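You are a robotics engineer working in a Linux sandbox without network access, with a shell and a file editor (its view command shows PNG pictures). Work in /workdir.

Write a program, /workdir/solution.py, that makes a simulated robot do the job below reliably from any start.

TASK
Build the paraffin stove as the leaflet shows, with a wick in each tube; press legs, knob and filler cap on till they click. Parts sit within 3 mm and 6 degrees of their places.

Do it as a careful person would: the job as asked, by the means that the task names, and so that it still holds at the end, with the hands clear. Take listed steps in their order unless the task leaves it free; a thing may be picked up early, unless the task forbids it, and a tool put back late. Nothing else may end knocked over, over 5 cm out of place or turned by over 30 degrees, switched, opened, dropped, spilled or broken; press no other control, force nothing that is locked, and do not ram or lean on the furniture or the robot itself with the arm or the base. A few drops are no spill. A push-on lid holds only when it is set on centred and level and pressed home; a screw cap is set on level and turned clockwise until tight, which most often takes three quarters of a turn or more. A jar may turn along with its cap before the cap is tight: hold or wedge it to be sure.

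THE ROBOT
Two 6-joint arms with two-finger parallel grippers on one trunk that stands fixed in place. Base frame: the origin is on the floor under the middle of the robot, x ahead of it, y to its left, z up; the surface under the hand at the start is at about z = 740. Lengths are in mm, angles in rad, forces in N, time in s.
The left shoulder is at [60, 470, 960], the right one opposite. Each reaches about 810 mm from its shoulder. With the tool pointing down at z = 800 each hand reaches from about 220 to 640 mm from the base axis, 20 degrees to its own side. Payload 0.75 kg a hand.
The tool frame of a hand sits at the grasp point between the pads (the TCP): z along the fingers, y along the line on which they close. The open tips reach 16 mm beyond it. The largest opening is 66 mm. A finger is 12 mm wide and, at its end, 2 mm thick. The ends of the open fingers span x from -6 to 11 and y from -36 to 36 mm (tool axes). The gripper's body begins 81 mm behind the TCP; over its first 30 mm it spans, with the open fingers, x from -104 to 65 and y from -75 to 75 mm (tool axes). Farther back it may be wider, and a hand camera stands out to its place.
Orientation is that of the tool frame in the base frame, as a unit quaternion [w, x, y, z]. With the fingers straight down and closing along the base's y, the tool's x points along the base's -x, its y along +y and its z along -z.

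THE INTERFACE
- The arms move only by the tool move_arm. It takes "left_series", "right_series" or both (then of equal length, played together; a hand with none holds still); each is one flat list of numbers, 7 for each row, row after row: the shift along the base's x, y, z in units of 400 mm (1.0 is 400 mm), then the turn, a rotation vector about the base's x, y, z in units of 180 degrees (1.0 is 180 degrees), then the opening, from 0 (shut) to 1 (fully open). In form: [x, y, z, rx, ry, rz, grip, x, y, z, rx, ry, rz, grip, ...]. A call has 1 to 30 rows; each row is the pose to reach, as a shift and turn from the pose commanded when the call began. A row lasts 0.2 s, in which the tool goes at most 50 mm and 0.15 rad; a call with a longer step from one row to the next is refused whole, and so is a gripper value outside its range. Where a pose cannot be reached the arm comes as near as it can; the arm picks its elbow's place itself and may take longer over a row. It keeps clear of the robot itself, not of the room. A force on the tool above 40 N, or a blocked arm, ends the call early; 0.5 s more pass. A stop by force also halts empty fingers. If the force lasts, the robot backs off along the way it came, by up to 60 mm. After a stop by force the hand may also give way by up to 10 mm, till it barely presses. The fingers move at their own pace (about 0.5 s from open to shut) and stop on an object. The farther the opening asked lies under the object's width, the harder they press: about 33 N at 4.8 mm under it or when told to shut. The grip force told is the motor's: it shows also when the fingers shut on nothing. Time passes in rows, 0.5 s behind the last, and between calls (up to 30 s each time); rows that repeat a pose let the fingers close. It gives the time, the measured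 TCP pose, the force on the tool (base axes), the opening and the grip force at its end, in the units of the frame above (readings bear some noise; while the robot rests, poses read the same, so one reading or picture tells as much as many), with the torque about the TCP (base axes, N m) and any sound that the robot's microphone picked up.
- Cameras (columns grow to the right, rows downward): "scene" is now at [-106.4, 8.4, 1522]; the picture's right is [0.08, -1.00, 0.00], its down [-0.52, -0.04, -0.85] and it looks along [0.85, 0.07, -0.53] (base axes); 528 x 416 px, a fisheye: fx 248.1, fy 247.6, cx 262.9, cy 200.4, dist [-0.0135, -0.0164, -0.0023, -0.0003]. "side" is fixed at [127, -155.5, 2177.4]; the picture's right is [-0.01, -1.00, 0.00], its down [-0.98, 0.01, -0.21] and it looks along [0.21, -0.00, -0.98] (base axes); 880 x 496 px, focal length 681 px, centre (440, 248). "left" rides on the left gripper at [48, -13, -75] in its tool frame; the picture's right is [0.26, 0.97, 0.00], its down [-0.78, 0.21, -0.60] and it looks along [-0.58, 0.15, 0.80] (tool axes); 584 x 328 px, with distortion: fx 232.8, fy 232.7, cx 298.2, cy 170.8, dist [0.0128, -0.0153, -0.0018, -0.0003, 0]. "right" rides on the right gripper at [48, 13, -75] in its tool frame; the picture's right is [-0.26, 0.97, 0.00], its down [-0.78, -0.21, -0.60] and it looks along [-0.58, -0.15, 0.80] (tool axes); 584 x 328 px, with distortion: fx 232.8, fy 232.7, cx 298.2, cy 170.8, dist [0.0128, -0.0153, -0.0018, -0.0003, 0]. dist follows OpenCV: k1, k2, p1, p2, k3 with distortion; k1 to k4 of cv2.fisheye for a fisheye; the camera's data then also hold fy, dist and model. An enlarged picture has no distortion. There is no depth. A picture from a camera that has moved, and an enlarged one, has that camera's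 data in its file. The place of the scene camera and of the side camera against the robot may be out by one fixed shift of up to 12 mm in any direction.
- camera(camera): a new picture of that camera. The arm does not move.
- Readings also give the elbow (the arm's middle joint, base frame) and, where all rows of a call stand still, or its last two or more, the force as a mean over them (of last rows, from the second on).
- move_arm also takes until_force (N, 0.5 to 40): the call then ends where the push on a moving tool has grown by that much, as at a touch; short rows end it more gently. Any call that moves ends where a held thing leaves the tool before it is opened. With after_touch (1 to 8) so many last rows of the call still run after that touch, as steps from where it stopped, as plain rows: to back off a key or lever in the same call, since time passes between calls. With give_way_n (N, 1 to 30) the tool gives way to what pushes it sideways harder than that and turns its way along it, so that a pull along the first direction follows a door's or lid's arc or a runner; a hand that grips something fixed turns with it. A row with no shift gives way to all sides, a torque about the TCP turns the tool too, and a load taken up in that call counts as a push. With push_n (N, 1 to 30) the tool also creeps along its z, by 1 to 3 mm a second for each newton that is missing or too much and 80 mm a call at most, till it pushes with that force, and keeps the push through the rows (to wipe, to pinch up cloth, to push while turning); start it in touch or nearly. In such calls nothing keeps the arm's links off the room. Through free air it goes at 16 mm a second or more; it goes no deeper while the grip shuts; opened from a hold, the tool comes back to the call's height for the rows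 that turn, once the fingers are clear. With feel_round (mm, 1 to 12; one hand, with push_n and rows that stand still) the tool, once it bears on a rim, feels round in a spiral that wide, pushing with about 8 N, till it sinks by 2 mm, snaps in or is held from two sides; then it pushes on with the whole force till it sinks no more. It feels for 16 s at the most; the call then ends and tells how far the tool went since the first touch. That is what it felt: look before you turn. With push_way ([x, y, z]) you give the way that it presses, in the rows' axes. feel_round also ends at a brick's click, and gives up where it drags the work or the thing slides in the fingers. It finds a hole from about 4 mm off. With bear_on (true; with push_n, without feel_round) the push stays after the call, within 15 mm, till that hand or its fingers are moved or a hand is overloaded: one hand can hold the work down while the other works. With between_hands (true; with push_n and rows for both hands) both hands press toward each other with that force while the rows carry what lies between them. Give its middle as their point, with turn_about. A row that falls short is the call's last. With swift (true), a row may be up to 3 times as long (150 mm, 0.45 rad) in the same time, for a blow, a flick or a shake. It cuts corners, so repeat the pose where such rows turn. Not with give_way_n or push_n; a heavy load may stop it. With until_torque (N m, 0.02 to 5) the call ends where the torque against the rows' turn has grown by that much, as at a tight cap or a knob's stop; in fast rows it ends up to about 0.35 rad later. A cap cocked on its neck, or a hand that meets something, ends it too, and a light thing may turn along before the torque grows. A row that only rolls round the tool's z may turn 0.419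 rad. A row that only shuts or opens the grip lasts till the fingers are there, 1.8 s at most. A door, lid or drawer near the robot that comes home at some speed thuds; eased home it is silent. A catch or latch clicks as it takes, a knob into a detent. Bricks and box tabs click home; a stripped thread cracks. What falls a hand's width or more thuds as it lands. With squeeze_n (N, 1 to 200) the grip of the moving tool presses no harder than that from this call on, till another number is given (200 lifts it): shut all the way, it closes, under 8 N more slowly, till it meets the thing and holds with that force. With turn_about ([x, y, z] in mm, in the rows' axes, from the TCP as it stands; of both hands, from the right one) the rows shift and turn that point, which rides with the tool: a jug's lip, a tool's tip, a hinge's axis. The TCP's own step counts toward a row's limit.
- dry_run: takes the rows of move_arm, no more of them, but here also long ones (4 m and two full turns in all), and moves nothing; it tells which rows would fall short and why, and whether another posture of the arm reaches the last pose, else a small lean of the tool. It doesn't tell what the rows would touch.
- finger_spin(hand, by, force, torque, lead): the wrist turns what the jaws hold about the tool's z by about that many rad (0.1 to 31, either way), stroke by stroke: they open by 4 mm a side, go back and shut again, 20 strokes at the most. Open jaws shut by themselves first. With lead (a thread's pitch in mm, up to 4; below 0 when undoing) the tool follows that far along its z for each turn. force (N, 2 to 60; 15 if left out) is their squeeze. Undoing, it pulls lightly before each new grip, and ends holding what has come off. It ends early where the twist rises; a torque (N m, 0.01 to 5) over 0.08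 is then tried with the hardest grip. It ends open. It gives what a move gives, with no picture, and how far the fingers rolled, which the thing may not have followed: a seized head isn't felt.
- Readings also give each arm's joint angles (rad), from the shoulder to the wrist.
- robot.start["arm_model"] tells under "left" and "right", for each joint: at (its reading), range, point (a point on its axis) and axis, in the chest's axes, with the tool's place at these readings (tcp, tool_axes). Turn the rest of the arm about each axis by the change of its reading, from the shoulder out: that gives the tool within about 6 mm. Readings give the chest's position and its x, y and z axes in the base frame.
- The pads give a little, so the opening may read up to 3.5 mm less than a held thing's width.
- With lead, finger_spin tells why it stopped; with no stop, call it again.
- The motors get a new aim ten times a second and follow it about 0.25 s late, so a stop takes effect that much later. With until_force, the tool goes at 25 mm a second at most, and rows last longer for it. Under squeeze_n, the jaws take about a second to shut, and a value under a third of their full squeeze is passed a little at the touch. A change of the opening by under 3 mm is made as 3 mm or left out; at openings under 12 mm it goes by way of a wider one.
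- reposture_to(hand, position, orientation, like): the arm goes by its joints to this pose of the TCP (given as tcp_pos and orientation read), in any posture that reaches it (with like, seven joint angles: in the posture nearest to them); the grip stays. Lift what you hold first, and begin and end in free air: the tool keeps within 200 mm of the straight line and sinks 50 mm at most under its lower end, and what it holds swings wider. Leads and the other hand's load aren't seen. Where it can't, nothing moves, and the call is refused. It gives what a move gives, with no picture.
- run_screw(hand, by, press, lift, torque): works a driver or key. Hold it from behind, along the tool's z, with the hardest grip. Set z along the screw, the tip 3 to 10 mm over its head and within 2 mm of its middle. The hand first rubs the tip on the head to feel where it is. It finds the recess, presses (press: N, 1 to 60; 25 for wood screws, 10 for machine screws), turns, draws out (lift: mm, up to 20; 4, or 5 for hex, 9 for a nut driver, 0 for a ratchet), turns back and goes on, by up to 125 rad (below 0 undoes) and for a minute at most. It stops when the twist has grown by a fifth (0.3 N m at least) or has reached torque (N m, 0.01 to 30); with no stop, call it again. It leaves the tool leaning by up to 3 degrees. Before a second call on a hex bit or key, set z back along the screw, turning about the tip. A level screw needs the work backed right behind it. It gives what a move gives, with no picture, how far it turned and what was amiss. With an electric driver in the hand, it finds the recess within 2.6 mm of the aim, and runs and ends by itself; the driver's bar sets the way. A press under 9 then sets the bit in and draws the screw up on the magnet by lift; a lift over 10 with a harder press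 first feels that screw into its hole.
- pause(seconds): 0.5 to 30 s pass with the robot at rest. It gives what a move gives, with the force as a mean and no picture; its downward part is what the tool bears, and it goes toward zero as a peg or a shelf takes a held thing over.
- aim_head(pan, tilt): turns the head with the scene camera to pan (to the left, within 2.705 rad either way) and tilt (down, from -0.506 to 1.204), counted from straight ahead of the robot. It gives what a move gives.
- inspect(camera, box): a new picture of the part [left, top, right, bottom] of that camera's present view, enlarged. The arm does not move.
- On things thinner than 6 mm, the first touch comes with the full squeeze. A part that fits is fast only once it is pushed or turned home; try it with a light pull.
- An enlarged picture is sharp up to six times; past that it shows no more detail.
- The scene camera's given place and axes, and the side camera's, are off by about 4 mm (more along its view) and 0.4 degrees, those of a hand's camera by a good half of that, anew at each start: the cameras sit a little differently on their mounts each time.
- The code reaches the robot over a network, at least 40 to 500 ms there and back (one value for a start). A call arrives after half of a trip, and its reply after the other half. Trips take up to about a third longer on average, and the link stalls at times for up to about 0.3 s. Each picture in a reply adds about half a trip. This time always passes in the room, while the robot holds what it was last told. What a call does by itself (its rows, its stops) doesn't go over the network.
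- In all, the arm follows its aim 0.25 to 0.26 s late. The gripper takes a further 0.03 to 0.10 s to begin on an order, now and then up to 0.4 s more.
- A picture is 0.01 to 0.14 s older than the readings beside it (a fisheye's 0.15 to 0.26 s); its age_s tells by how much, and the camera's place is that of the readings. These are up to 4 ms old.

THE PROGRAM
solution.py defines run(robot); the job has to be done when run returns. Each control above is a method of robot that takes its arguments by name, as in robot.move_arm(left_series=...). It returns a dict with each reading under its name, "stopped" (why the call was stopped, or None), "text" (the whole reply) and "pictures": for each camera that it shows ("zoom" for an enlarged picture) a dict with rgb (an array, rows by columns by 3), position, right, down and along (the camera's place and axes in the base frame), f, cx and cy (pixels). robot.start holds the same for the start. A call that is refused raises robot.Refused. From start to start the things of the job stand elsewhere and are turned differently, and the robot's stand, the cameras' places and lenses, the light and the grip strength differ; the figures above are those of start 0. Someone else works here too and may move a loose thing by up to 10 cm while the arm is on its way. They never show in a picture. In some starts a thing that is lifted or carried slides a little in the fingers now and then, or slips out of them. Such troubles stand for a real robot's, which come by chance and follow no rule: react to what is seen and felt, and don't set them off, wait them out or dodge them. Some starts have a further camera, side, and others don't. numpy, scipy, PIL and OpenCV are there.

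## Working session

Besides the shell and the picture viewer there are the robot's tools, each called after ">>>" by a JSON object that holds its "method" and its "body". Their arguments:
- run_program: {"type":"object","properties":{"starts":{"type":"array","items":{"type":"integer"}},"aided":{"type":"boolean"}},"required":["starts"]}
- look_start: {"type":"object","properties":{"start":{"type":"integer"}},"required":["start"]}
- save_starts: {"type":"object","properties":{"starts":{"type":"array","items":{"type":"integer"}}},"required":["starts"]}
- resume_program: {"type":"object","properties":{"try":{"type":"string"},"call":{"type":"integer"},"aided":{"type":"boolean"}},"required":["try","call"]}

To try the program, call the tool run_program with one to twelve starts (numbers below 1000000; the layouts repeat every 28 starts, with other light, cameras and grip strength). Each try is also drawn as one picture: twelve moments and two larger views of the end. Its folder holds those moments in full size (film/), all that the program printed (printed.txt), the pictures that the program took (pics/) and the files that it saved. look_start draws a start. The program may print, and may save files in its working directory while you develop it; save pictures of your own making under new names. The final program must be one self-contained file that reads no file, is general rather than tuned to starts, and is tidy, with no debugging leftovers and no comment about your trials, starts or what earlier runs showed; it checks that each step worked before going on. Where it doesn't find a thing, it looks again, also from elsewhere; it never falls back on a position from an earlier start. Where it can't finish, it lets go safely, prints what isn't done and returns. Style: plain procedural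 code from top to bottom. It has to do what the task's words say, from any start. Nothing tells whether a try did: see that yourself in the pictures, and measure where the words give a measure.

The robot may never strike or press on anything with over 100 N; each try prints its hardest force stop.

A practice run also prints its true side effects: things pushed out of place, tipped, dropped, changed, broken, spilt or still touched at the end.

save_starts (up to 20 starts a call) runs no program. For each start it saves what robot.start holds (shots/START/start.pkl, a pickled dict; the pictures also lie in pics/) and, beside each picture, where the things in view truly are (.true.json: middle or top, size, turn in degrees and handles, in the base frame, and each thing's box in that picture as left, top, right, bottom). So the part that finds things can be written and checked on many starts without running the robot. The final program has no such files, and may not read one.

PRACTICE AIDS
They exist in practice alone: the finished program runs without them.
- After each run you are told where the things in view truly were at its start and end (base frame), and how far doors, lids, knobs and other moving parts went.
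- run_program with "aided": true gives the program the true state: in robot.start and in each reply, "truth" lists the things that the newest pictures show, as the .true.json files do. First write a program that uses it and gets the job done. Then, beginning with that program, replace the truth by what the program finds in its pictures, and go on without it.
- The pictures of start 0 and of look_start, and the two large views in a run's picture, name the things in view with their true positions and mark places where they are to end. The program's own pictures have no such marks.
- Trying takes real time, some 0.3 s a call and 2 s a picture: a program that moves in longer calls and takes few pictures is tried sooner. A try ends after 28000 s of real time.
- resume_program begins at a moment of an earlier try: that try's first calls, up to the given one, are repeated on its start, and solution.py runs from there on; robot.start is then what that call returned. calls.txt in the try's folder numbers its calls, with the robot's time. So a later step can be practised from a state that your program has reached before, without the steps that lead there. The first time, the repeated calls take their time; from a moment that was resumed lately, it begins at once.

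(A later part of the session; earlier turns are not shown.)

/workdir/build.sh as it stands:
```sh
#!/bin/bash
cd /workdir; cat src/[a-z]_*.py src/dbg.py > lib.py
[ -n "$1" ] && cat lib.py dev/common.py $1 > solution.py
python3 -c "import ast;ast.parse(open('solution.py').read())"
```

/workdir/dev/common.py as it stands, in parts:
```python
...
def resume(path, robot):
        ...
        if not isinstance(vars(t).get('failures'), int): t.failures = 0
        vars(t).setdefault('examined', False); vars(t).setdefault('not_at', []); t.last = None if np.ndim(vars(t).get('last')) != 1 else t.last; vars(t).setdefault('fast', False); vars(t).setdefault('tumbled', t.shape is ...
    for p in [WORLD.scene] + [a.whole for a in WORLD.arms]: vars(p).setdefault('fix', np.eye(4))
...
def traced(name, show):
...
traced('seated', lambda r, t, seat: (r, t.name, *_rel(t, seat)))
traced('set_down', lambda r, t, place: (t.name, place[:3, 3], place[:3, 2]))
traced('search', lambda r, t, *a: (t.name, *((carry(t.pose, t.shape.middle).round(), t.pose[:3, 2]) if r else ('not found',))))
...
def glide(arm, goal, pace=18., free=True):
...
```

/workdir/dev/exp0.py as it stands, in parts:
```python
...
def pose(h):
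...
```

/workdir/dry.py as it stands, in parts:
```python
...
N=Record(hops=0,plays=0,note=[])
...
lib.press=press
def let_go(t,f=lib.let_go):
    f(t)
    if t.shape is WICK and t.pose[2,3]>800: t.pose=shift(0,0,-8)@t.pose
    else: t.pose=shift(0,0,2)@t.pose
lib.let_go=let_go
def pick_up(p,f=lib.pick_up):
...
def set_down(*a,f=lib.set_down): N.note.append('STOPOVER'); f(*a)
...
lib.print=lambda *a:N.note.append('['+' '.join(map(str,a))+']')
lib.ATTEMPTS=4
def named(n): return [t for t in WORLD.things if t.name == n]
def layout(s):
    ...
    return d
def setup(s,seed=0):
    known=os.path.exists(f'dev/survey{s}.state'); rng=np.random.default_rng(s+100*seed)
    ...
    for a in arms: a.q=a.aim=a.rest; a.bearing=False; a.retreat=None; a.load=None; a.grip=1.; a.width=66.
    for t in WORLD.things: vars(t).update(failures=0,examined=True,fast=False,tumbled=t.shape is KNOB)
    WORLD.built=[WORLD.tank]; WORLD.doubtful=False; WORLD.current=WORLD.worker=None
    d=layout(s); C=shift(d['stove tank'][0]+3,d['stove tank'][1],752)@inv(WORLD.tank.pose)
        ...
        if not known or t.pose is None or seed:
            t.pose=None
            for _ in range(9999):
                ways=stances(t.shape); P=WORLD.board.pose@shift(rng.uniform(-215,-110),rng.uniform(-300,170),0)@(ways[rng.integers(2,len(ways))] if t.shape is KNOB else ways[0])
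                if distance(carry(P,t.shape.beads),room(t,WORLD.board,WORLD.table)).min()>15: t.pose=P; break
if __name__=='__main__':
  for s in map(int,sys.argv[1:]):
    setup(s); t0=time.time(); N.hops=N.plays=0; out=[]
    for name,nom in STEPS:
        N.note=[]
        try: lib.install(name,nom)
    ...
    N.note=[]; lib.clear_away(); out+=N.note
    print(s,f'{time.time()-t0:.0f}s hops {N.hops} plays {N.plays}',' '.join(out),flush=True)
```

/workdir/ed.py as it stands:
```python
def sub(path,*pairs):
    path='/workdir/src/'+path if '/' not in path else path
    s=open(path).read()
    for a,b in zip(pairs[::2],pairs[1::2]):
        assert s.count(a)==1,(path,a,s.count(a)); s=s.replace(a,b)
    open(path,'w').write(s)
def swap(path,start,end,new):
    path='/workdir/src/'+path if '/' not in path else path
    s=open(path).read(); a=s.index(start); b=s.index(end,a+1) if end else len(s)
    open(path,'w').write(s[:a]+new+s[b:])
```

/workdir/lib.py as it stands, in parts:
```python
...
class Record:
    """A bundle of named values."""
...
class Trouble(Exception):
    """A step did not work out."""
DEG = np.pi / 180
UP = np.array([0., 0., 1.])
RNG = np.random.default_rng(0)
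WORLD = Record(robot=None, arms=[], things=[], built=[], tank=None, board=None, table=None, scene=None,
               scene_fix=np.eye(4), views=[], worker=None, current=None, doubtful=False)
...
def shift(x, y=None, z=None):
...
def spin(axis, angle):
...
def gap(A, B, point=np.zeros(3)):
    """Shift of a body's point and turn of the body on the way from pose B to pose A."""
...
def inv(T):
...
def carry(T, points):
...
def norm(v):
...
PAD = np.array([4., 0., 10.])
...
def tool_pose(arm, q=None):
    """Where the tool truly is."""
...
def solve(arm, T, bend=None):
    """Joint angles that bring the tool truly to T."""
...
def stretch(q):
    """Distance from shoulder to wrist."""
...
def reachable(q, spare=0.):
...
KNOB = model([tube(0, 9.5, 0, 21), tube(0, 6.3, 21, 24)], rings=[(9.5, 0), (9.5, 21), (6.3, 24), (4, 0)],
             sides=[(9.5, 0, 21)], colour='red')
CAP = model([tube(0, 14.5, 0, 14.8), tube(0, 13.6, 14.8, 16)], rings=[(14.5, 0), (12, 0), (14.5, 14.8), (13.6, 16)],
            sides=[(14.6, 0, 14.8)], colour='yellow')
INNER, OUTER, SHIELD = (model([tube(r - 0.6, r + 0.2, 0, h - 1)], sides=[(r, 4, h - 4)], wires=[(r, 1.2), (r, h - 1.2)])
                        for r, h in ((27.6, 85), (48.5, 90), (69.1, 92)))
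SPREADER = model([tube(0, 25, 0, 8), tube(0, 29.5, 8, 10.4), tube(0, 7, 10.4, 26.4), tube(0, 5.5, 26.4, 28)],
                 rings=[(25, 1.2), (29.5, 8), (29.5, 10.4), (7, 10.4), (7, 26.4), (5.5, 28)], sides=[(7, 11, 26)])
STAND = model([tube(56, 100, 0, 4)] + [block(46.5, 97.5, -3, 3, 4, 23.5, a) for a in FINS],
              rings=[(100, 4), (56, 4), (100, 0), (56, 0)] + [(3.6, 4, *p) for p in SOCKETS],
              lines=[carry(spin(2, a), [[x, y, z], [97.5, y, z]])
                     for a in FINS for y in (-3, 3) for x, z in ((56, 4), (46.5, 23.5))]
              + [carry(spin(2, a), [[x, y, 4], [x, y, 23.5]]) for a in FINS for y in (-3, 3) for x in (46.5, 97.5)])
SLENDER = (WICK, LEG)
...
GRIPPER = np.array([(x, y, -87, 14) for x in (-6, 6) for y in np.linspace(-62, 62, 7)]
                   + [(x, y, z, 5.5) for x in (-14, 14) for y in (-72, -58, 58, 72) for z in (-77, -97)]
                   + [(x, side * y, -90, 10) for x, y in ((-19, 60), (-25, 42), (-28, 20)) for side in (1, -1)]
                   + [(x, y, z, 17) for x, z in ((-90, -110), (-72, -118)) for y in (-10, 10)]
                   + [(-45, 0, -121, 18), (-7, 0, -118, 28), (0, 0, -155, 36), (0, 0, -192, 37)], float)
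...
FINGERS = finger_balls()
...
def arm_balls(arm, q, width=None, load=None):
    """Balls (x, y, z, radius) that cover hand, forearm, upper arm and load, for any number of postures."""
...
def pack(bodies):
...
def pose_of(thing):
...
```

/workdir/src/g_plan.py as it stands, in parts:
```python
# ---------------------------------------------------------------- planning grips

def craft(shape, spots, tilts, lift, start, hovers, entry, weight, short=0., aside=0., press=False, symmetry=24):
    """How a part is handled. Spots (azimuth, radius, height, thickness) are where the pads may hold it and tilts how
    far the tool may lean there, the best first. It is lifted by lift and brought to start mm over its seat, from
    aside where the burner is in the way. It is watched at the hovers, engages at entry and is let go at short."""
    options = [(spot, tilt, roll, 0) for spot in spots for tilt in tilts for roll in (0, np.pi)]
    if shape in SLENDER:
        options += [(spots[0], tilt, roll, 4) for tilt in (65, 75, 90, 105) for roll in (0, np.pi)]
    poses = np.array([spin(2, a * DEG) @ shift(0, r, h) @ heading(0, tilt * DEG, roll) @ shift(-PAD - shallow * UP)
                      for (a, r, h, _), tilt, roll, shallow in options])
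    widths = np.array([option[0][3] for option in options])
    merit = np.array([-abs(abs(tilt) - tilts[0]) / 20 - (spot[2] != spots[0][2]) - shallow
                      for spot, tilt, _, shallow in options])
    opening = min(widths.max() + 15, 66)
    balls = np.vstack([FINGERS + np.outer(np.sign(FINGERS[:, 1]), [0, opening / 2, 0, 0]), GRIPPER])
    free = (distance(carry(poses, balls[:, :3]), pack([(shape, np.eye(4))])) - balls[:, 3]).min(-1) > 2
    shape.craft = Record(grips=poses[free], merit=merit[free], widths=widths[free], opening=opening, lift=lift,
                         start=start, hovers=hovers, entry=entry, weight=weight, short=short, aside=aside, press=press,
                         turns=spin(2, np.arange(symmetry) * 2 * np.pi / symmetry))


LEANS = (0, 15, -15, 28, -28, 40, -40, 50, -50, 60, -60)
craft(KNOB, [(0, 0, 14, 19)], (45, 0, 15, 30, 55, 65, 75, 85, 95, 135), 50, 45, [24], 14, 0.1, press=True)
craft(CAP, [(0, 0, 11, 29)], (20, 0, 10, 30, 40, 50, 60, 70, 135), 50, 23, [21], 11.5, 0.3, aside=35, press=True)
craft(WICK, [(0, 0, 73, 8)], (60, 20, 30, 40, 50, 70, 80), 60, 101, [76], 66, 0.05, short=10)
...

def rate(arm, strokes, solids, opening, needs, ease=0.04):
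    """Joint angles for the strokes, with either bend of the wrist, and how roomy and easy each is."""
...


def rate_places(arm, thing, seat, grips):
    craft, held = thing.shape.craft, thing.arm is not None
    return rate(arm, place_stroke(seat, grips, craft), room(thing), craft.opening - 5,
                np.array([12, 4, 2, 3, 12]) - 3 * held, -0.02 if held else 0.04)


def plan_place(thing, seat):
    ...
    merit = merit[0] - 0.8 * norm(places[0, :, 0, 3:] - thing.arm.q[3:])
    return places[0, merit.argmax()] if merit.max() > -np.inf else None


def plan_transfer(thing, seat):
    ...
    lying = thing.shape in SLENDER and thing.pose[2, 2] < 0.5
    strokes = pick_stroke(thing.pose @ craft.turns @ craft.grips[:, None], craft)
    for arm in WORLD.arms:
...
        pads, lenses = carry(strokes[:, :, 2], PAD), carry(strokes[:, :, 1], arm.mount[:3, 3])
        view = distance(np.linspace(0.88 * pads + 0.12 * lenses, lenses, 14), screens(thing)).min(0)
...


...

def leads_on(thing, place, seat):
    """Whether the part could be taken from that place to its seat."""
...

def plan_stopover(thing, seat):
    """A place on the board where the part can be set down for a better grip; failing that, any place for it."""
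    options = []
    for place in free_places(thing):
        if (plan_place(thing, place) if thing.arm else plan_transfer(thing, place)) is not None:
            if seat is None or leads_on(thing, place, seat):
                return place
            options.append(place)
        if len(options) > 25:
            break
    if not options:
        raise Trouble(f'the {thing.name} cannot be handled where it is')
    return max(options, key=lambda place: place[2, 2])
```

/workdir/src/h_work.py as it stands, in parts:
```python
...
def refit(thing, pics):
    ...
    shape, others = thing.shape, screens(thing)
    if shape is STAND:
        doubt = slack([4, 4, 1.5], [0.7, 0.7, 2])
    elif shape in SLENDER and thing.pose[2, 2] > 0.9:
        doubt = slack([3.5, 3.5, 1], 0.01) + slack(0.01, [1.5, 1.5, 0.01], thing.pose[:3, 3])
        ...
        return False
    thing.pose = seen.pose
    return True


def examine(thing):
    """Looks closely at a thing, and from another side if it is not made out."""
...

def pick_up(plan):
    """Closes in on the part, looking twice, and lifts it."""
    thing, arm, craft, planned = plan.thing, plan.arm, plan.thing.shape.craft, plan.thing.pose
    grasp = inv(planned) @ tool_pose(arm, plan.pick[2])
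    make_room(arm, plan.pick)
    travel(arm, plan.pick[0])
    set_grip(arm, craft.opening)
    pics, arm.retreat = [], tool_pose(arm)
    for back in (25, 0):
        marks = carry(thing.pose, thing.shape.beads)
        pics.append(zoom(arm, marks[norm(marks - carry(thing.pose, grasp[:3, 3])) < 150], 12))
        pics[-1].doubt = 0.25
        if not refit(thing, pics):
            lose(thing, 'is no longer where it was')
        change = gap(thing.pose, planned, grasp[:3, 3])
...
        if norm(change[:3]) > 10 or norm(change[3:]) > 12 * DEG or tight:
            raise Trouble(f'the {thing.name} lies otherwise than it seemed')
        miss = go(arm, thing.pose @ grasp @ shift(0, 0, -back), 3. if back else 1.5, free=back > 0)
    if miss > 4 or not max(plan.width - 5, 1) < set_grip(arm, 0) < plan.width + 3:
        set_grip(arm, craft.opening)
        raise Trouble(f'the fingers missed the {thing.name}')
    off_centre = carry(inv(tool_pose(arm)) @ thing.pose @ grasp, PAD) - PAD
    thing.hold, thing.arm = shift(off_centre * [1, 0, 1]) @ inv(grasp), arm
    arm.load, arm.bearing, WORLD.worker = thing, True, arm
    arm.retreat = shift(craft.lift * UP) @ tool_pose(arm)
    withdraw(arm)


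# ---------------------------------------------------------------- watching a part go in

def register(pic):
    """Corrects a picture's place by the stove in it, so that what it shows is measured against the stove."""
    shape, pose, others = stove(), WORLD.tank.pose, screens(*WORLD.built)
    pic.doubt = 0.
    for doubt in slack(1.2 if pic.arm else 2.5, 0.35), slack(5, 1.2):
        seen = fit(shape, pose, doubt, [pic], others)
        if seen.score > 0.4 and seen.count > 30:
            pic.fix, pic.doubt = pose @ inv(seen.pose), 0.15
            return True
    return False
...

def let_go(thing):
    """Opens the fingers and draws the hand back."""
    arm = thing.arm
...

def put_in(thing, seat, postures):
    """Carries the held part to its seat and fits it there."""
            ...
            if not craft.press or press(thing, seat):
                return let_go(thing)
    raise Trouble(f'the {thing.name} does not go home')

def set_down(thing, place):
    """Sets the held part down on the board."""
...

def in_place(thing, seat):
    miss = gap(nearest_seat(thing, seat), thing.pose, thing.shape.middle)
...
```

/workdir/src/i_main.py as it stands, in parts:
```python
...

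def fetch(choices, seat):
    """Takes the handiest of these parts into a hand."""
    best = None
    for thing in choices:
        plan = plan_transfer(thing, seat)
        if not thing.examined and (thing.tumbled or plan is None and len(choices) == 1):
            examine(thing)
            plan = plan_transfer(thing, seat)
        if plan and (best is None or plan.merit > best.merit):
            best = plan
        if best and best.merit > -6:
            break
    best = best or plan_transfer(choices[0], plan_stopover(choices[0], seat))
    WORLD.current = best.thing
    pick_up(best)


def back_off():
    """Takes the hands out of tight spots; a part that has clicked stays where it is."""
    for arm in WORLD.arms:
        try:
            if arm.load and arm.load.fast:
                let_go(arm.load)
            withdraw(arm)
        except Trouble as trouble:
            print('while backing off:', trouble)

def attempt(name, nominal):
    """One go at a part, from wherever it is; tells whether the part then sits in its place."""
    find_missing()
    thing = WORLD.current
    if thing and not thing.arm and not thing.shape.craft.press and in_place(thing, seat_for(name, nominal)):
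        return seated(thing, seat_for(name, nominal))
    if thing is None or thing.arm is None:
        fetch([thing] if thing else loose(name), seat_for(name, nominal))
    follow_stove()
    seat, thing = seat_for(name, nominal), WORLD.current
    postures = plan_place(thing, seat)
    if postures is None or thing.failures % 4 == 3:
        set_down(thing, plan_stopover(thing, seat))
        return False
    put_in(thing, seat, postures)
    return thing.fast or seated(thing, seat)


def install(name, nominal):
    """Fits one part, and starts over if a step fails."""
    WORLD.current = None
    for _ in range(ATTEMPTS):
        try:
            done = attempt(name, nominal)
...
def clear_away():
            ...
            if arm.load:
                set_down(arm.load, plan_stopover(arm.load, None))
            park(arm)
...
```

```bash
cd /workdir && cat > t22.py <<'E'
from dry import *
def limit(arm,q,t,w):
    c,r=arm_balls(arm,q,w); o=[]
    for u in WORLD.things:
        if u is t or u.pose is None: continue
        d=distance(c,pack([(u.shape,u.pose)]))-r; o.append((round(float(d.min()),1),u.name,int(d.argmin())))
    return sorted(o)[:2]
if __name__=='__main__':
  setup(9); t=named('knob')[0]; craft=KNOB.craft; strokes=pick_stroke(t.pose@craft.turns@craft.grips[:,None],craft); arm=WORLD.arms[1]
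  for g,G in enumerate(craft.grips):
    S=strokes[g]; i=np.argmin(S[:,2,2,2]); q=solve(arm,S[i,2],1)
    print(f'{np.arccos(-G[2,2])/DEG:.0f}{"u" if G[2,0]>0 else "d"}',S[i,2,:3,2],S[i,2,:3,1],reachable(q),limit(arm,q,t,craft.opening))
  print(FINGERS[:12], len(FINGERS), len(GRIPPER), t.pose, WORLD.board.pose)
E
python3 t22.py
```

```text
45d [ 0.4  -0.59 -0.71] [-0.83 -0.56  0.  ] False [(-0.5, 'leg', 78), (3.8, 'board', 1)]
45u [ 0.4  -0.59 -0.71] [ 0.83  0.56 -0.  ] False [(-4.6, 'leg', 72), (2.1, 'leg rack', 40)]
0d [ 0.56 -0.83  0.  ] [-0.83 -0.56  0.  ] False [(3.8, 'board', 43), (4.2, 'table', 90)]
0u [ 0.56 -0.83  0.  ] [ 0.83  0.56 -0.  ] False [(-13.8, 'table', 98), (5.3, 'board', 46)]
15d [ 0.54 -0.8  -0.26] [-0.83 -0.56  0.  ] False [(5.5, 'leg rack', 68), (10.2, 'board', 43)]
15u [ 0.54 -0.8  -0.26] [ 0.83  0.56 -0.  ] False [(0.5, 'table', 98), (3.9, 'leg rack', 82)]
30d [ 0.49 -0.72 -0.5 ] [-0.83 -0.56  0.  ] False [(1.2, 'leg', 76), (3.7, 'leg rack', 68)]
30u [ 0.49 -0.72 -0.5 ] [ 0.83  0.56 -0.  ] False [(-1.6, 'leg', 74), (8.0, 'board', 4)]
55d [ 0.32 -0.47 -0.82] [-0.83 -0.56  0.  ] False [(-8.3, 'leg', 54), (-3.0, 'leg rack', 31)]
55u [ 0.32 -0.47 -0.82] [ 0.83  0.56 -0.  ] False [(-9.9, 'leg', 86), (-9.3, 'leg', 67)]
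65d [ 0.24 -0.35 -0.91] [-0.83 -0.56  0.  ] False [(-8.7, 'leg', 62), (-8.2, 'leg', 85)]
65u [ 0.24 -0.35 -0.91] [ 0.83  0.56 -0.  ] True [(-15.0, 'leg', 59), (-6.9, 'leg rack', 34)]
75d [ 0.15 -0.21 -0.97] [-0.83 -0.56  0.  ] True [(-12.8, 'leg', 55), (-4.4, 'leg rack', 31)]
75u [ 0.15 -0.21 -0.97] [ 0.83  0.56 -0.  ] True [(-15.3, 'leg', 66), (-2.9, 'leg rack', 34)]
85d [ 0.05 -0.07 -1.  ] [-0.83 -0.56  0.  ] True [(-7.7, 'leg', 55), (-0.4, 'leg rack', 31)]
85u [ 0.05 -0.07 -1.  ] [ 0.83  0.56 -0.  ] True [(-4.2, 'leg', 46), (2.2, 'leg rack', 34)]
95d [-0.05  0.07 -1.  ] [-0.83 -0.56  0.  ] True [(-5.6, 'leg', 87), (2.9, 'board', 4)]
95u [-0.05  0.07 -1.  ] [ 0.83  0.56 -0.  ] True [(2.8, 'leg', 46), (3.0, 'board', 0)]
135d [-0.4   0.59 -0.71] [-0.83 -0.56  0.  ] True [(-3.9, 'tank', 62), (1.0, 'board', 4)]
135u [-0.4   0.59 -0.71] [ 0.83  0.56 -0.  ] True [(-11.7, 'tank', 91), (1.6, 'board', 0)]
[[-0.57  1.24 15.    1.14]
 [-0.57 -1.24 15.    1.14]
 [ 4.43  1.24 15.    1.14]
 [ 4.43 -1.24 15.    1.14]
 [ 9.42  1.24 15.    1.14]
 [ 9.42 -1.24 15.    1.14]
 [-1.64  2.21 11.    1.69]
 [-1.64 -2.21 11.    1.69]
 [ 4.13  2.21 11.    1.69]
 [ 4.13 -2.21 11.    1.69]
 [ 9.9   2.21 11.    1.69]
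 [ 9.9  -2.21 11.    1.69]] 54 44 [[ -0.    -0.83  -0.56 313.68]
 [ -0.    -0.56   0.83   1.4 ]
 [ -1.     0.    -0.   761.51]
 [  0.     0.     0.     1.  ]] [[  1.     0.     0.   490.52]
 [ -0.     1.     0.   -36.91]
 [ -0.    -0.     1.   752.01]
 [  0.     0.     0.     1.  ]]
```

```bash
cd /workdir && cat > t23.py <<'E'
from dry import *
from PIL import Image
out={}
for s in range(28):
    st=pickle.load(open(f'shots/{s}/start.pkl','rb')) if False else None
    import pickle; st=pickle.load(open(f'shots/{s}/start.pkl','rb')); xy=layout(s)['stove tank']+[3,0]; row=[]
    WORLD.arms=[]; WORLD.scene_fix=np.eye(4)
    for shape in CAP,KNOB:
        best=(-9,)
        for cam in 'side','scene':
            if cam not in st['pictures']: continue
            pic=develop(st['pictures'][cam],None)
            g=np.array([(x,y,760) for x in np.arange(-260,200,2.) for y in np.arange(-480,380,2.)])+[*xy,0]
            r,gg,b=cv2.GaussianBlur(pic.rgb.astype(np.float32),(0,0),.8).transpose(2,0,1)
            f=(r-np.maximum(gg,b))/(r+15)-.45 if shape is KNOB else (gg-b-np.abs(r-gg))/(gg+15)-.25
            v=sample(f,pixels(pic,g)); i=v.argmax()
            if v[i]>best[0]: best=(v[i],g[i,:2]-xy,cam)
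        row.append(best)
    out[s]=row; print(s,xy,*[f'{b[1].astype(int)} {b[0]:.2f} {b[2][:2]}' for b in row])
pickle.dump(out,open('dev/blobs.pkl','wb'))
E
python3 t23.py
```

```text
0 [ 485. -171.] [-12 106] 0.13 sc [-212  -30] 0.28 si
1 [535.   6.] [-186  -22] 0.16 sc [-190   40] 0.25 si
2 [ 485. -109.] [-210  -20] 0.16 si [-188  -98] 0.25 si
3 [ 486. -113.] [ -4 122] 0.17 si [-204   26] 0.25 si
4 [489. -56.] [-198  -64] 0.24 sc [-172 -118] 0.22 sc
5 [487.  55.] [-56 100] 0.15 sc [-232   98] 0.29 si
6 [493. -55.] [-186   -8] 0.22 sc [-194  -98] 0.20 si
7 [483. -70.] [-204  -70] 0.24 sc [-190 -126] 0.28 si
8 [493.  28.] [-178 -126] 0.29 si [-196   10] 0.28 si
9 [491. -34.] [-218  244] 0.11 sc [-184   48] 0.26 si
10 [495. -64.] [-82  82] 0.15 sc [-180  -10] 0.28 si
11 [483. -20.] [-190  -12] 0.31 sc [  -2 -186] 0.22 si
12 [488. -63.] [-188  -60] 0.20 sc [-218  -16] 0.20 si
13 [537. -22.] [-170  -36] 0.24 sc [-168   12] 0.22 sc
14 [532.  42.] [-78  56] 0.14 sc [-194 -132] 0.30 si
15 [533. -20.] [-188  -16] 0.25 sc [-214 -236] 0.20 si
16 [525. -55.] [-188   10] 0.20 sc [-158 -108] 0.30 si
17 [488. -71.] [-76  78] 0.20 sc [-240  -28] 0.22 sc
18 [545.  42.] [-76  78] 0.19 si [-200  -94] 0.30 si
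19 [483.  45.] [-180 -114] 0.25 si [-188   66] 0.23 si
20 [533. -20.] [-58  86] 0.22 sc [-118  178] 0.25 si
21 [492.  35.] [-200  -20] 0.21 sc [ -26 -194] 0.24 si
22 [493. -99.] [-194 -110] 0.20 si [-202   10] 0.29 si
23 [483.  28.] [-64 100] 0.14 sc [  10 -168] 0.23 si
24 [531.  -2.] [-182   58] 0.17 sc [-222  152] 0.22 si
25 [497. -71.] [-192  -72] 0.31 si [-234   28] 0.29 si
26 [533. -20.] [-160  -54] 0.23 sc [-188  -16] 0.25 si
27 [489.  44.] [-214   82] 0.15 sc [-228 -278] 0.26 si
```

```bash
cd /workdir && python3 - <<'E'
from ed import *
swap('g_plan.py','def craft(','LEANS = ','''def craft(shape, spots, tilts, lift, start, hovers, entry, weight, short=0., aside=0., press=False, symmetry=24):
    """How a part is handled. Spots (azimuth, radius, height, thickness) are where the pads may hold it and tilts how
    far the tool may lean there, the best first. It is lifted by lift and brought to start mm over its seat, from
    aside where the burner is in the way. It is watched at the hovers, engages at entry and is let go at short.
    What may lie flat has further grips with the very fingertips, and the knob one by its ends."""
    options = [(spot, tilt, roll, 0) for spot in spots for tilt in tilts for roll in (0, 180)]
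    if shape in SLENDER + (KNOB,):
        options += [(spots[0], tilt, roll, 4) for tilt in (50, 65, 75, 90, 105, 120) for roll in (0, 180)]
    if shape is KNOB:
        options += [((0, 0, 12, 24), 90, roll, 1) for roll in (90, 270)]
    poses = np.array([spin(2, a * DEG) @ shift(0, r, h) @ heading(0, tilt * DEG, roll * DEG) @ shift(-PAD - back * UP)
                      for (a, r, h, _), tilt, roll, back in options])
    widths = np.array([option[0][3] for option in options])
    merit = np.array([-abs(abs(tilt) - tilts[0]) / 20 - (spot[2] != spots[0][2]) - back for spot, tilt, _, back in options])
    opening = min(max(widths[0] + 13, widths.max() + 10), 66)
    balls = np.vstack([FINGERS + np.outer(np.sign(FINGERS[:, 1]), [0, opening / 2, 0, 0]), GRIPPER])
    free = (distance(carry(poses, balls[:, :3]), pack([(shape, np.eye(4))])) - balls[:, 3]).min(-1) > 2
    shape.craft = Record(grips=poses[free], merit=merit[free], widths=widths[free], opening=opening, lift=lift,
                         start=start, hovers=hovers, entry=entry, weight=weight, short=short, aside=aside, press=press,
                         turns=spin(2, np.arange(symmetry) * 2 * np.pi / symmetry))


''')
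swap('g_plan.py','def rate(arm,','def rate_places(','''def rate(arm, strokes, solids, opening, needs, ease=0.04, alone=True):
    """Joint angles for the strokes, with either bend of the wrist, and how roomy and easy each is."""
    q = np.stack([solve(arm, strokes, bend) for bend in (1, -1)], -3)
    merit = np.full(q.shape[:-2], -np.inf)
    able = reachable(q, ease).all(-1) & (np.abs(np.diff(q, axis=-2)).max((-1, -2)) < 0.9)
    good = q[able]
    if len(good):
        spare = np.full(len(good), 8.)
        for i in 2, 0, 4, 1, 3:
            left = spare > -1.5
            if left.any():
                room_left = clearance(arm, good[left, i], solids, width=opening, alone=alone) - needs[i]
                spare[left] = np.minimum(spare[left], room_left)
        strain = (np.maximum(stretch(good) - 555, 0) / 8 + 10 * np.maximum(0.55 - np.abs(good[..., 4]), 0)
                  + 2 * np.maximum(np.abs(good[..., 3]) - 1.3, 0)).max(-1)
        roominess = np.interp(spare, [-1.5, 0, 1, 3, 8], [-12, -7, -4.5, -2.2, 0.3])
        merit[able] = np.where(spare > -1.5, roominess - strain, -np.inf)
    return q.reshape(len(strokes), -1, 5, 6), merit.reshape(len(strokes), -1)


''')
sub('g_plan.py','np.array([12, 4, 2, 3, 12]) - 3 * held','np.array([12, 4, 2, 3, 12]) - 1.5 * held',
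'''    strokes = pick_stroke(thing.pose @ craft.turns @ craft.grips[:, None], craft)
    for arm in WORLD.arms:
        picks, pick_merit = rate(arm, strokes, room(thing), craft.opening, (14, 4, -1 if lying else 1, 3, 12))
''','''    strokes = pick_stroke(pose_of(thing) @ craft.turns @ craft.grips[:, None], craft)
    for arm in [a for a in WORLD.arms if a is not thing.arm]:
        picks, pick_merit = rate(arm, strokes, room(thing), craft.opening, (12, 4, 0 if lying else 1, 3, 10),
                                 alone=thing.arm is None)
''','craft, held = thing.shape.craft, thing.arm is not None','craft, held = thing.shape.craft, thing.arm is arm',
'(20, 0, 10, 30, 40, 50, 60, 70, 135), 50, 23','(20, 0, 10, 30, 40, 50, 60, 70, 135), 50, 23','craft(CAP, [(0, 0, 11, 29)]','craft(CAP, [(0, 0, h, 29) for h in (11, 14)]')
swap('g_plan.py','def plan_stopover(','XXXX' if False else None,'''def plan_stopover(thing, seat):
    """A place on the board where the part can be set down for a better grip; failing that, any place for it."""
    options = []
    for place in free_places(thing):
        if (plan_place(thing, place) if thing.arm else plan_transfer(thing, place)) is not None:
            if seat is None or leads_on(thing, place, seat):
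                return place
            options.append(place)
        if len(options) > 25:
            break
    if not options:
        raise Trouble(f'the {thing.name} cannot be handled where it is')
    return max(options, key=lambda place: place[2, 2])


def place_in_air():
    return shift(RNG.uniform([280, -120, 1020], [420, 120, 1090])) @ spin(2, RNG.uniform(0, 2 * np.pi))


def plan_meeting(thing, seat):
    """The posture in which the held part is best offered to the other hand."""
    giver, now, options = thing.arm, thing.arm.q, []
    for _ in range(12):
        postures = plan_place(thing, place_in_air())
        if postures is not None:
            giver.q = postures[2]
            plan = plan_transfer(thing, seat)
            giver.q = now
            options += [(plan.merit, postures[2])] if plan else []
    if not options:
        raise Trouble(f'the {thing.name} cannot be handed over')
    return max(options, key=lambda option: option[0])[1]


''')
swap('h_work.py','def pick_up(plan):','# ------------------------------------------------','''def pick_up(plan):
    """Closes in on the part, looking twice, and lifts it off the board or out of the other hand."""
    thing, arm, craft, giver = plan.thing, plan.arm, plan.thing.shape.craft, plan.thing.arm
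    planned = pose_of(thing)
    grasp = inv(planned) @ tool_pose(arm, plan.pick[2])
    if not giver:
        make_room(arm, plan.pick)
    travel(arm, plan.pick[0])
    set_grip(arm, craft.opening)
    pics, arm.retreat = [], tool_pose(arm)
    for back in (25, 0):
        thing.pose = pose_of(thing)
        marks = carry(thing.pose, thing.shape.beads)
        pics.append(zoom(arm, marks[norm(marks - carry(thing.pose, grasp[:3, 3])) < 150], 12))
        pics[-1].doubt = 0.25
        if not refit(thing, pics):
            if giver:
                raise Trouble(f'the {thing.name} cannot be made out in the other hand')
            lose(thing, 'is no longer where it was')
        change = gap(thing.pose, planned, grasp[:3, 3])
        tight = clearance(arm, solve(arm, thing.pose @ grasp), room(thing), alone=True) < -2.5
        if norm(change[:3]) > 10 or norm(change[3:]) > 12 * DEG or tight:
            raise Trouble(f'the {thing.name} lies otherwise than it seemed')
        miss = go(arm, thing.pose @ grasp @ shift(0, 0, -back), 3. if back else 1.5, free=back > 0)
    if miss > 4 or not max(plan.width - 5, 1) < set_grip(arm, 0) < plan.width + 3:
        set_grip(arm, craft.opening)
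        raise Trouble(f'the fingers missed the {thing.name}')
    off_centre = carry(inv(tool_pose(arm)) @ thing.pose @ grasp, PAD) - PAD
    thing.hold, thing.arm = shift(off_centre * [1, 0, 1]) @ inv(grasp), arm
    arm.load, arm.bearing, WORLD.worker = thing, True, arm
    arm.retreat = shift(craft.lift * UP) @ tool_pose(arm)
    if giver:
        release(giver)
    withdraw(arm)


def hand_over(thing, seat):
    """Passes the held part to the other hand."""
    posture = plan_meeting(thing, seat)
    park(other(thing.arm))
    travel(thing.arm, posture)
    steady(thing.arm)
    plan = plan_transfer(thing, seat)
    if plan is None:
        raise Trouble(f'the {thing.name} cannot be handed over')
    pick_up(plan)


''')
swap('h_work.py','def let_go(thing):','def put_in(','''def release(arm):
    """Opens the fingers and draws the hand back."""
    thing, arm.load = arm.load, None
    if thing.arm is arm:
        thing.pose, thing.arm = pose_of(thing), None
    set_grip(arm, thing.shape.craft.opening - 3)
    arm.retreat = tool_pose(arm) @ shift(0, 0, -55)
    withdraw(arm)


''')
sub('h_work.py','return let_go(thing)','return release(arm)','    let_go(thing)\n','    release(arm)\n',
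'''    if shape is STAND:
        doubt = slack([4, 4, 1.5], [0.7, 0.7, 2])
''','''    if shape is STAND:
        doubt = slack(4, 3) if thing.last is not None or thing.arm else slack([4, 4, 1.5], [0.7, 0.7, 2])
''','''    thing.pose = seen.pose
    return True
''','''    thing.pose = seen.pose
    if thing.arm:
        thing.hold = inv(tool_pose(thing.arm)) @ seen.pose
    return True
''')
sub('g_plan.py','craft.opening - 5,','craft.opening - 3,')
sub('i_main.py','let_go(arm.load)','release(arm)',
'''    best = best or plan_transfer(choices[0], plan_stopover(choices[0], seat))
''','''    thing = choices[0]
    if thing.shape is STAND and (best is None or best.merit < -11):
        plans = [plan_transfer(thing, place_in_air()) for _ in range(4)]
        best = max(filter(None, plans + [best]), key=lambda plan: plan.merit, default=None)
    best = best or plan_transfer(thing, plan_stopover(thing, seat))
''','''    if postures is None or thing.failures % 4 == 3:
        set_down(thing, plan_stopover(thing, seat))
        return False
''','''    if postures is None or thing.failures % 4 == 3:
        hand_over(thing, seat) if thing.shape is STAND else set_down(thing, plan_stopover(thing, seat))
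        return False
''')
sub('/workdir/dry.py','''def let_go(t,f=lib.let_go):
    f(t)
''','''def release(a,f=lib.release):
    t=a.load; f(a)
    if t.arm: N.note.append('HANDED'); return
''','lib.let_go=let_go','lib.release=release',
'''            t.pose=None
            for _ in range(9999):
                ways=stances(t.shape); P=WORLD.board.pose@shift(rng.uniform(-215,-110),rng.uniform(-300,170),0)@(ways[rng.integers(2,len(ways))] if t.shape is KNOB else ways[0])
                if distance(carry(P,t.shape.beads),room(t,WORLD.board,WORLD.table)).min()>15: t.pose=P; break
''','''            t.pose=None; v,xy,_=BLOBS[s][t.shape is KNOB]; real=-240<=xy[0]<-110 and v>.145
            for k in range(9999):
                ways=stances(t.shape); p=xy+[6,0]+rng.normal(0,3+k/10,2) if real else (rng.uniform(-215,-110),rng.uniform(-300,170))
                P=WORLD.board.pose@shift(*p,0 if p[0]>-205 else -12)@(spin(2,rng.uniform(0,7))@ways[2] if t.shape is KNOB else ways[0])
                if distance(carry(P,t.shape.beads),room(t,WORLD.table)).min()>-.5 and distance(carry(P,t.shape.beads),room(t,WORLD.board,WORLD.table)).min()>15: t.pose=P; break
''','def setup(s,seed=0):','import pickle; BLOBS=pickle.load(open("dev/blobs.pkl","rb"))\ndef setup(s,seed=0):',
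'''    setup(s); t0''','''    setup(s,int(os.environ.get('SEED',0))); t0''','''    for name,nom in STEPS:
''','''    for name,nom in STEPS[:int(os.environ.get('N',99))]:
''')
E
./build.sh; export OMP_NUM_THREADS=1 OPENBLAS_NUM_THREADS=1; python3 dry.py 0 3 16 > dry1.txt 2>&1 & python3 dry.py 22 23 9 > dry2.txt 2>&1; wait; cat dry1.txt dry2.txt | cut -c1-330
```

```text
0 26s hops 145 plays 220 fi:r-5 kn:r-5 wi:r0 wi:r-5 wi:r-0 wi:r-5 wi:r-1 wi:r-2 wi:r-1 wi:r-2 in:r1 ou:r-1 wi:r-1 fl:r1 le:r0 le:r1 le:r1 po:l-2 r-8 HANDED
3 34s hops 0 plays 0 fille FAILED [trying again: the filler cap cannot be handled where it is] [trying again: the filler cap cannot be handled where it is] [trying again: the filler cap cannot be handled where it is] [trying again: the filler cap cannot be handled where it is]
16 26s hops 131 plays 221 fi:r-7 kn:r-8 wi:l-7 wi:l-4 wi:l-6 wi:l-4 wi:l-4 wi:l-1 wi:l-3 wi:l-0 in:r-0 ou:r-3 wi:r-3 fl:r-0 le:r-1 le:r0 le:r1 po:l-2 r-4 HANDED
22 27s hops 134 plays 220 fi:r-4 kn:r-6 wi:r-3 wi:r-2 wi:r-9 wi:l-3 wi:l-6 wi:l-2 wi:l-3 wi:l-2 in:r0 ou:r-2 wi:r-2 fl:r1 le:r-0 le:r0 le:r1 po:l-3 r-4 HANDED
23 33s hops 154 plays 232 fi:l-6 STOPOVER r-7 kn:r-36 STOPOVER r-8 wi:l-2 wi:l-2 wi:l-2 wi:l-1 wi:l-1 wi:l-1 wi:l-1 wi:l-1 in:l0 ou:r-5 wi:r-4 fl:r-1 le:l-2 le:l0 le:l-0 po:l-3
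9 27s hops 125 plays 219 fi:r-15 kn:r-16 STOPOVER r-11 wi:l-5 wi:l-4 wi:l-4 wi:l-2 wi:l-3 wi:l-1 wi:l-1 wi:l-0 in:r-0 ou:r-2 wi:r-3 fl:r-0 le:r-1 le:r0 le:r1 po:l-7
```

```bash
cd /workdir && export OMP_NUM_THREADS=1 OPENBLAS_NUM_THREADS=1; sed -i 's/lib.ATTEMPTS=4/lib.ATTEMPTS=3/; s/out.append(name\[:5\]+. FAILED .+. .\.join(N.note)); break/out.append(name[:5]+" FAILED "+" ".join(N.note)[:90]); break/; s/^    print(s,f/    print(s,*[carry(inv(WORLD.tank.pose),p)[:2].astype(int) for p in P0],f/; s/; t0=time.time(); N.hops/; P0=[carry(t.pose,t.shape.middle) for t in named("filler cap")+named("knob")]; t0=time.time(); N.hops/' dry.py; N=2 SEED=1 python3 dry.py $(seq 0 13) > dry1.txt 2>&1 & N=2 SEED=1 python3 dry.py $(seq 14 27) > dry2.txt 2>&1; wait; cat dry1.txt dry2.txt | sed 's/hops [0-9]* plays [0-9]*//' | cut -c1-200
```

```text
0 [-184 -282] [-203  -30] 3s  fi:r-5 kn:r-3
1 [-182  -30] [-182   40] 4s  fi:r-8 kn:r-21
2 [-202  -16] [-179 -104] 4s  fi:r-4 kn:r-8
3 [-125 -254] [-200   21] 3s  fi:r-4 kn:r-2
4 [-191  -64] [-168 -120] 3s  fi:r-6 kn:r-6
5 [-205  -64] [-227   98] 5s  fi:r-7 knob FAILED r-20 [trying again: the knob has shifted in the fingers] [trying again: the knob has shift STOPOVER
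6 [-177   -9] [-187 -101] 4s  fi:r-6 kn:r-6
7 [-197  -78] [-184 -123] 2s  fi:r-4 kn:r-8
8 [-163 -128] [-184    3] 2s  fi:r-7 kn:l-7
9 [-199  -65] [-179   46] 2s  fi:r-6 kn:r-9
10 [-140  -66] [-178  -12] 3s  fi:r-7 kn:r-8
11 [-185  -17] [-140 -265] 4s  fi:r-5 kn:r-9
12 [-186  -59] [-215  -19] 4s  fi:r-5 kn:r-18
13 [-159  -37] [-162    2] 4s  fi:r-8 kn:r-6
14 [-169   28] [-184 -134] 2s  fi:r-7 kn:r-7
15 [-179  -24] [-202 -237] 3s  fi:r-7 kn:r-1
16 [-184    7] [-149 -115] 2s  fi:r-7 kn:r-7
17 [-152 -133] [-235  -32] 3s  fi:r-6 kn:r-2
18 [-117  137] [-194 -102] 6s  fi:l-7 STOPOVER r-14 kn:r-7
19 [-177 -111] [-176   47] 6s  fi:r-7 kn:r-21 STOPOVER r-13
20 [-124 -275] [-113  173] 4s  fi:r-8 kn:l-21 STOPOVER l-9
21 [-194  -23] [-131  -93] 3s  fi:r-6 kn:r-7
22 [-193 -114] [-196   10] 2s  fi:r-4 kn:r-7
23 [-143 -277] [-165   39] 5s  fi:r-7 kn:r-15 STOPOVER r-6
24 [-175   49] [-221  146] 11s  fi:r-10 kn:l-28 STOPOVER l-5
25 [-194  -82] [-229   23] 3s  fi:r-5 kn:r-19
26 [-154  -56] [-175  -16] 3s  fi:r-8 kn:r-7
27 [-214   76] [-222 -279] 6s  fi:l-13 STOPOVER r-7 kn:r-14
```

```bash
cd /workdir && python3 - <<'E'
from ed import *
sub('g_plan.py','np.array([12, 4, 2, 3, 12]) - 1.5 * held','np.array([12, 4, 3, 3, 12]) - 1.5 * held',
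'''    return places[0, merit.argmax()] if merit.max() > -np.inf else None
''','''    return Record(merit=merit.max(), postures=places[0, merit.argmax()]) if merit.max() > -np.inf else None
''','''        postures = plan_place(thing, place_in_air())
        if postures is not None:
            giver.q = postures[2]
            plan = plan_transfer(thing, seat)
            giver.q = now
            options += [(plan.merit, postures[2])] if plan else []
''','''        there = plan_place(thing, place_in_air())
        if there:
            giver.q = there.postures[2]
            onward = plan_transfer(thing, seat)
            giver.q = now
            options += [(there.merit + onward.merit, there.postures[2])] if onward else []
''')
swap('g_plan.py','def leads_on(','def place_in_air(','''def onward_merit(thing, place, seat):
    """How well the part could be taken from that place to its seat."""
    pose, arm = thing.pose, thing.arm
    thing.pose, thing.arm = place, None
    plan = plan_transfer(thing, seat)
    thing.pose, thing.arm = pose, arm
    return plan.merit if plan else -45 + 5 * place[2, 2]


def plan_stopover(thing, seat):
    """The best of some places on the board where the part can be set down for a better grip, or None."""
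    best = None
    for count, place in enumerate(free_places(thing)):
        plan = plan_place(thing, place) if thing.arm else plan_transfer(thing, place)
        if plan:
            plan.place = place
            plan.total = plan.merit + (0 if seat is None else onward_merit(thing, place, seat))
            best = plan if best is None or plan.total > best.total else best
        if count > 40 or best and best.total > -6 - count:
            break
    return best


''')
swap('h_work.py','def set_down(thing, place):','def in_place(','''def set_down(thing, seat):
    """Sets the held part down on the board, where it can best be taken on to the seat."""
    arm, plan = thing.arm, plan_stopover(thing, seat)
    if plan is None:
        raise Trouble(f'there is no place for the {thing.name}')
    make_room(arm, plan.postures)
    travel(arm, plan.postures[0])
    go(arm, shift(8 * UP) @ aligned(thing, plan.place), 2.)
    arm.bearing = False
    glide(arm, shift(-2 * UP) @ aligned(thing, plan.place), 3, free=False)
    release(arm)
    thing.pose = nearest_seat(thing, plan.place)


''')
swap('i_main.py','def fetch(choices, seat):','def back_off():','''def fetch(choices, seat):
    """Takes the handiest of these parts into a hand; tells whether that grip is meant for the seat."""
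    plans = []
    for thing in choices:
        plan = plan_transfer(thing, seat)
        if not thing.examined and (thing.tumbled or plan is None and len(choices) == 1):
            examine(thing)
            plan = plan_transfer(thing, seat)
        plans += [plan] if plan else []
        if plan and plan.merit > -6:
            break
    best = direct = max(plans, key=lambda p: p.merit, default=None)
    if direct is None or direct.merit < -12:
        thing = direct.thing if direct else choices[0]
        detour = plan_offer(thing) if thing.shape is STAND else plan_stopover(thing, seat)
        if detour and (direct is None or detour.merit > direct.merit + 5 + 4 * thing.detours):
            best = detour
    if best is None:
        raise Trouble(f'the {choices[0].name} cannot be gripped where it is')
    WORLD.current = best.thing
    pick_up(best)
    return best is direct


''')
swap('i_main.py','def attempt(name, nominal):','def install(','''def attempt(name, nominal):
    """One go at a part, from wherever it is; tells whether the part then sits in its place."""
    find_missing()
    thing, direct = WORLD.current, True
    if thing and not thing.arm and not thing.shape.craft.press and in_place(thing, seat_for(name, nominal)):
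        return seated(thing, seat_for(name, nominal))
    if thing is None or thing.arm is None:
        direct = fetch([thing] if thing else loose(name), seat_for(name, nominal))
    follow_stove()
    seat, thing = seat_for(name, nominal), WORLD.current
    plan = plan_place(thing, seat) if direct and thing.failures % 4 < 3 else None
    if plan:
        put_in(thing, seat, plan.postures)
        return thing.fast or seated(thing, seat)
    thing.detours += 1
    if thing.shape is STAND:
        hand_over(thing, seat)
    else:
        set_down(thing, seat)
    return False


''')
sub('i_main.py','set_down(arm.load, plan_stopover(arm.load, None))','set_down(arm.load, None)')
sub('g_plan.py','def plan_meeting(','''def plan_offer(thing):
    """The best way to pick the part up for handing it over, or None."""
    return max(filter(None, (plan_transfer(thing, place_in_air()) for _ in range(4))), key=lambda p: p.merit, default=None)


def plan_meeting(''')
sub('f_find.py','failures=0,\n','failures=0,\n                               detours=0,')
sub('f_find.py','detours=0,                               examined','detours=0, examined')
sub('/workdir/dev/common.py',"vars(t).setdefault('examined', False);","vars(t).setdefault('examined', False); vars(t).setdefault('detours', 0);",
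"traced('set_down', lambda r, t, place: (t.name, place[:3, 3], place[:3, 2]))","traced('set_down', lambda r, t, place: (t.name, t.pose[:3, 3], t.pose[:3, 2]))")
sub('/workdir/dry.py','failures=0,','failures=0,detours=0,','lib.ATTEMPTS=3','lib.ATTEMPTS=4')
E
./build.sh; export OMP_NUM_THREADS=1 OPENBLAS_NUM_THREADS=1; N=2 SEED=1 python3 dry.py 1 5 12 18 19 20 > dry1.txt 2>&1 & N=2 SEED=1 python3 dry.py 23 24 25 27 > dry2.txt 2>&1;N=2 SEED=0 python3 dry.py 3 >> dry2.txt 2>&1; wait; cat dry1.txt dry2.txt | sed 's/hops [0-9]* plays [0-9]*//' | cut -c1-200
```

```text
1 [-182  -30] [-182   40] 7s  fi:r-8 kn:r-11 STOPOVER r-6
5 [-205  -64] [-227   98] 5s  fi:r-7 kn:l-13 STOPOVER l-7
12 [-186  -59] [-215  -19] 7s  fi:r-5 kn:r-18
18 [-117  137] [-194 -102] 15s  fi:l-6 STOPOVER l-2 STOPOVER r-11 kn:r-7
19 [-177 -111] [-176   47] 8s  fi:r-8 kn:r-15 STOPOVER r-6
20 [-124 -275] [-113  173] 12s  fi:r-9 knob FAILED [trying again: the knob cannot be gripped where it is] l-26 STOPOVER [trying again: there 
23 [-143 -277] [-165   39] 8s  fi:r-7 kn:r-16 STOPOVER r-6
24 [-175   49] [-221  146] 7s  fi:r-10 kn:l-25 STOPOVER r-10
25 [-194  -82] [-229   23] 8s  fi:r-5 kn:r-11 STOPOVER r-7
27 [-214   76] [-222 -279] 9s  fi:l-14 STOPOVER r-8 kn:r-14
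3 [-205  -99] [-204   22] 22s  fille FAILED [trying again: the filler cap cannot be gripped where it is] [trying again: the filler cap
```

```bash
cd /workdir && python3 - <<'E'
from ed import *
sub('g_plan.py','''    best = None
    for count, place in enumerate(free_places(thing)):
''','''    best, count = None, 0
    for place in free_places(thing):
''','''            best = plan if best is None or plan.total > best.total else best
        if count > 40 or best and best.total > -6 - count:
            break
''','''            best, count = plan if best is None or plan.total > best.total else best, count + 1
            if best.total > -6 - 1.5 * count:
                break
''')
E
./build.sh; cat > t24.py <<'E'
from t21 import *
from t22 import limit
for s,n,k,seed in (3,'filler cap',0,0),(20,'knob',1,1),(12,'knob',1,1):
    setup(s,seed); t=named(n)[0]; print(s,n); why(t,WORLD.tank.pose@STEPS[k][1])
    print([(u.name,carry(inv(WORLD.tank.pose)@u.pose,u.shape.middle).round()) for u in WORLD.things if u.shape in (INNER,OUTER,SPREADER,KNOB,CAP)])
E
python3 t24.py
```

```text
3 filler cap
  at [-206.  -99.   -4.] [0. 0. 1.] tank [ 486. -113.]
    left 0 placeable 0 / 36 20d [-99 -99 -99 -99 -99] pl-inf | 20u [-99 -99 -99 -99 -99] pl-inf | 0d [-99 -99 -99 -99 -99] pl-inf | 0u [-99 -99 -99 -99 -99] pl-inf | 10d [-99 -99 -99 -99 -99] pl-inf
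    right 815 placeable 22 / 36 20d [44 21 -2 20 44] pl-3 | 10u [66 21 -3 20 45] pl-3 | 30d [17 18 -3 19 34] pl-2 | 10d [66 21 -3 20 45] pl-4 | 20u [16 12 -4 18 26] pl-2
[('outer sleeve', array([-130., -396.,   44.])), ('inner sleeve', array([ -68., -176.,   42.])), ('flame spreader', array([-184., -219.,   14.])), ('filler cap', array([-206.,  -99.,   -4.])), ('knob', array([-205.,   23.,   10.]))]
20 knob
  at [-113.  173.   10.] [-0.62 -0.79  0.  ] tank [533. -20.]
    left 324 placeable 15 / 34 105u [33 14  2 10 21] pl-inf | 105d [34 16  1 13 21] pl-inf | 120u [29 13  1  6 12] pl-inf | 120d [29 14  0  6 15] pl-inf | 95u [27 18 -2 14 14] pl-inf
    right 0 placeable 21 / 34 45d [-99 -99 -99 -99 -99] pl0 | 45u [-99 -99 -99 -99 -99] pl0 | 0d [-99 -99 -99 -99 -99] pl-inf | 0u [-99 -99 -99 -99 -99] pl-inf | 15d [-99 -99 -99 -99 -99] pl-0
[('outer sleeve', array([ -53., -409.,   40.])), ('inner sleeve', array([-202.,   20.,   42.])), ('flame spreader', array([-141., -202.,   14.])), ('filler cap', array([-125., -276.,    8.])), ('knob', array([-113.,  173.,   10.]))]
12 knob
  at [-216.  -19.   -2.] [ 0.25  0.97 -0.  ] tank [488. -63.]
    left 252 placeable 17 / 34 90u [42 17  0 23 35] pl-inf | 90d [43 19  0 23 30] pl-inf | 75d [25 20 -1 13 13] pl0 | 75u [43 22 -1 24 40] pl-5 | 90d [15  5 -1 17 22] pl-inf
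    right 281 placeable 23 / 34 90d [43 19  0 23 30] pl-1 | 75d [25 20 -1 13 13] pl0 | 105d [33 13 -1 20 29] pl-inf | 90d [13 16 -1 17 31] pl-inf | 90u [38 14 -2 16 34] pl-inf
[('outer sleeve', array([ -48., -335.,   44.])), ('inner sleeve', array([ -66., -177.,   42.])), ('flame spreader', array([-199., -216.,   14.])), ('filler cap', array([-187.,  -60.,    8.])), ('knob', array([-216.,  -19.,   -2.]))]
```

```bash
cd /workdir && cat > dev/full.py <<'E'
_prepare = prepare
def prepare():
    save_state(f'b_{DBG.calls}'); _prepare(); save_state(f's0_{DBG.calls}')
def run(robot): guarded(_run, robot)
E
./build.sh dev/full.py && python3 -m pyflakes lib.py 2>/dev/null | head
```

```text
(no output)
```

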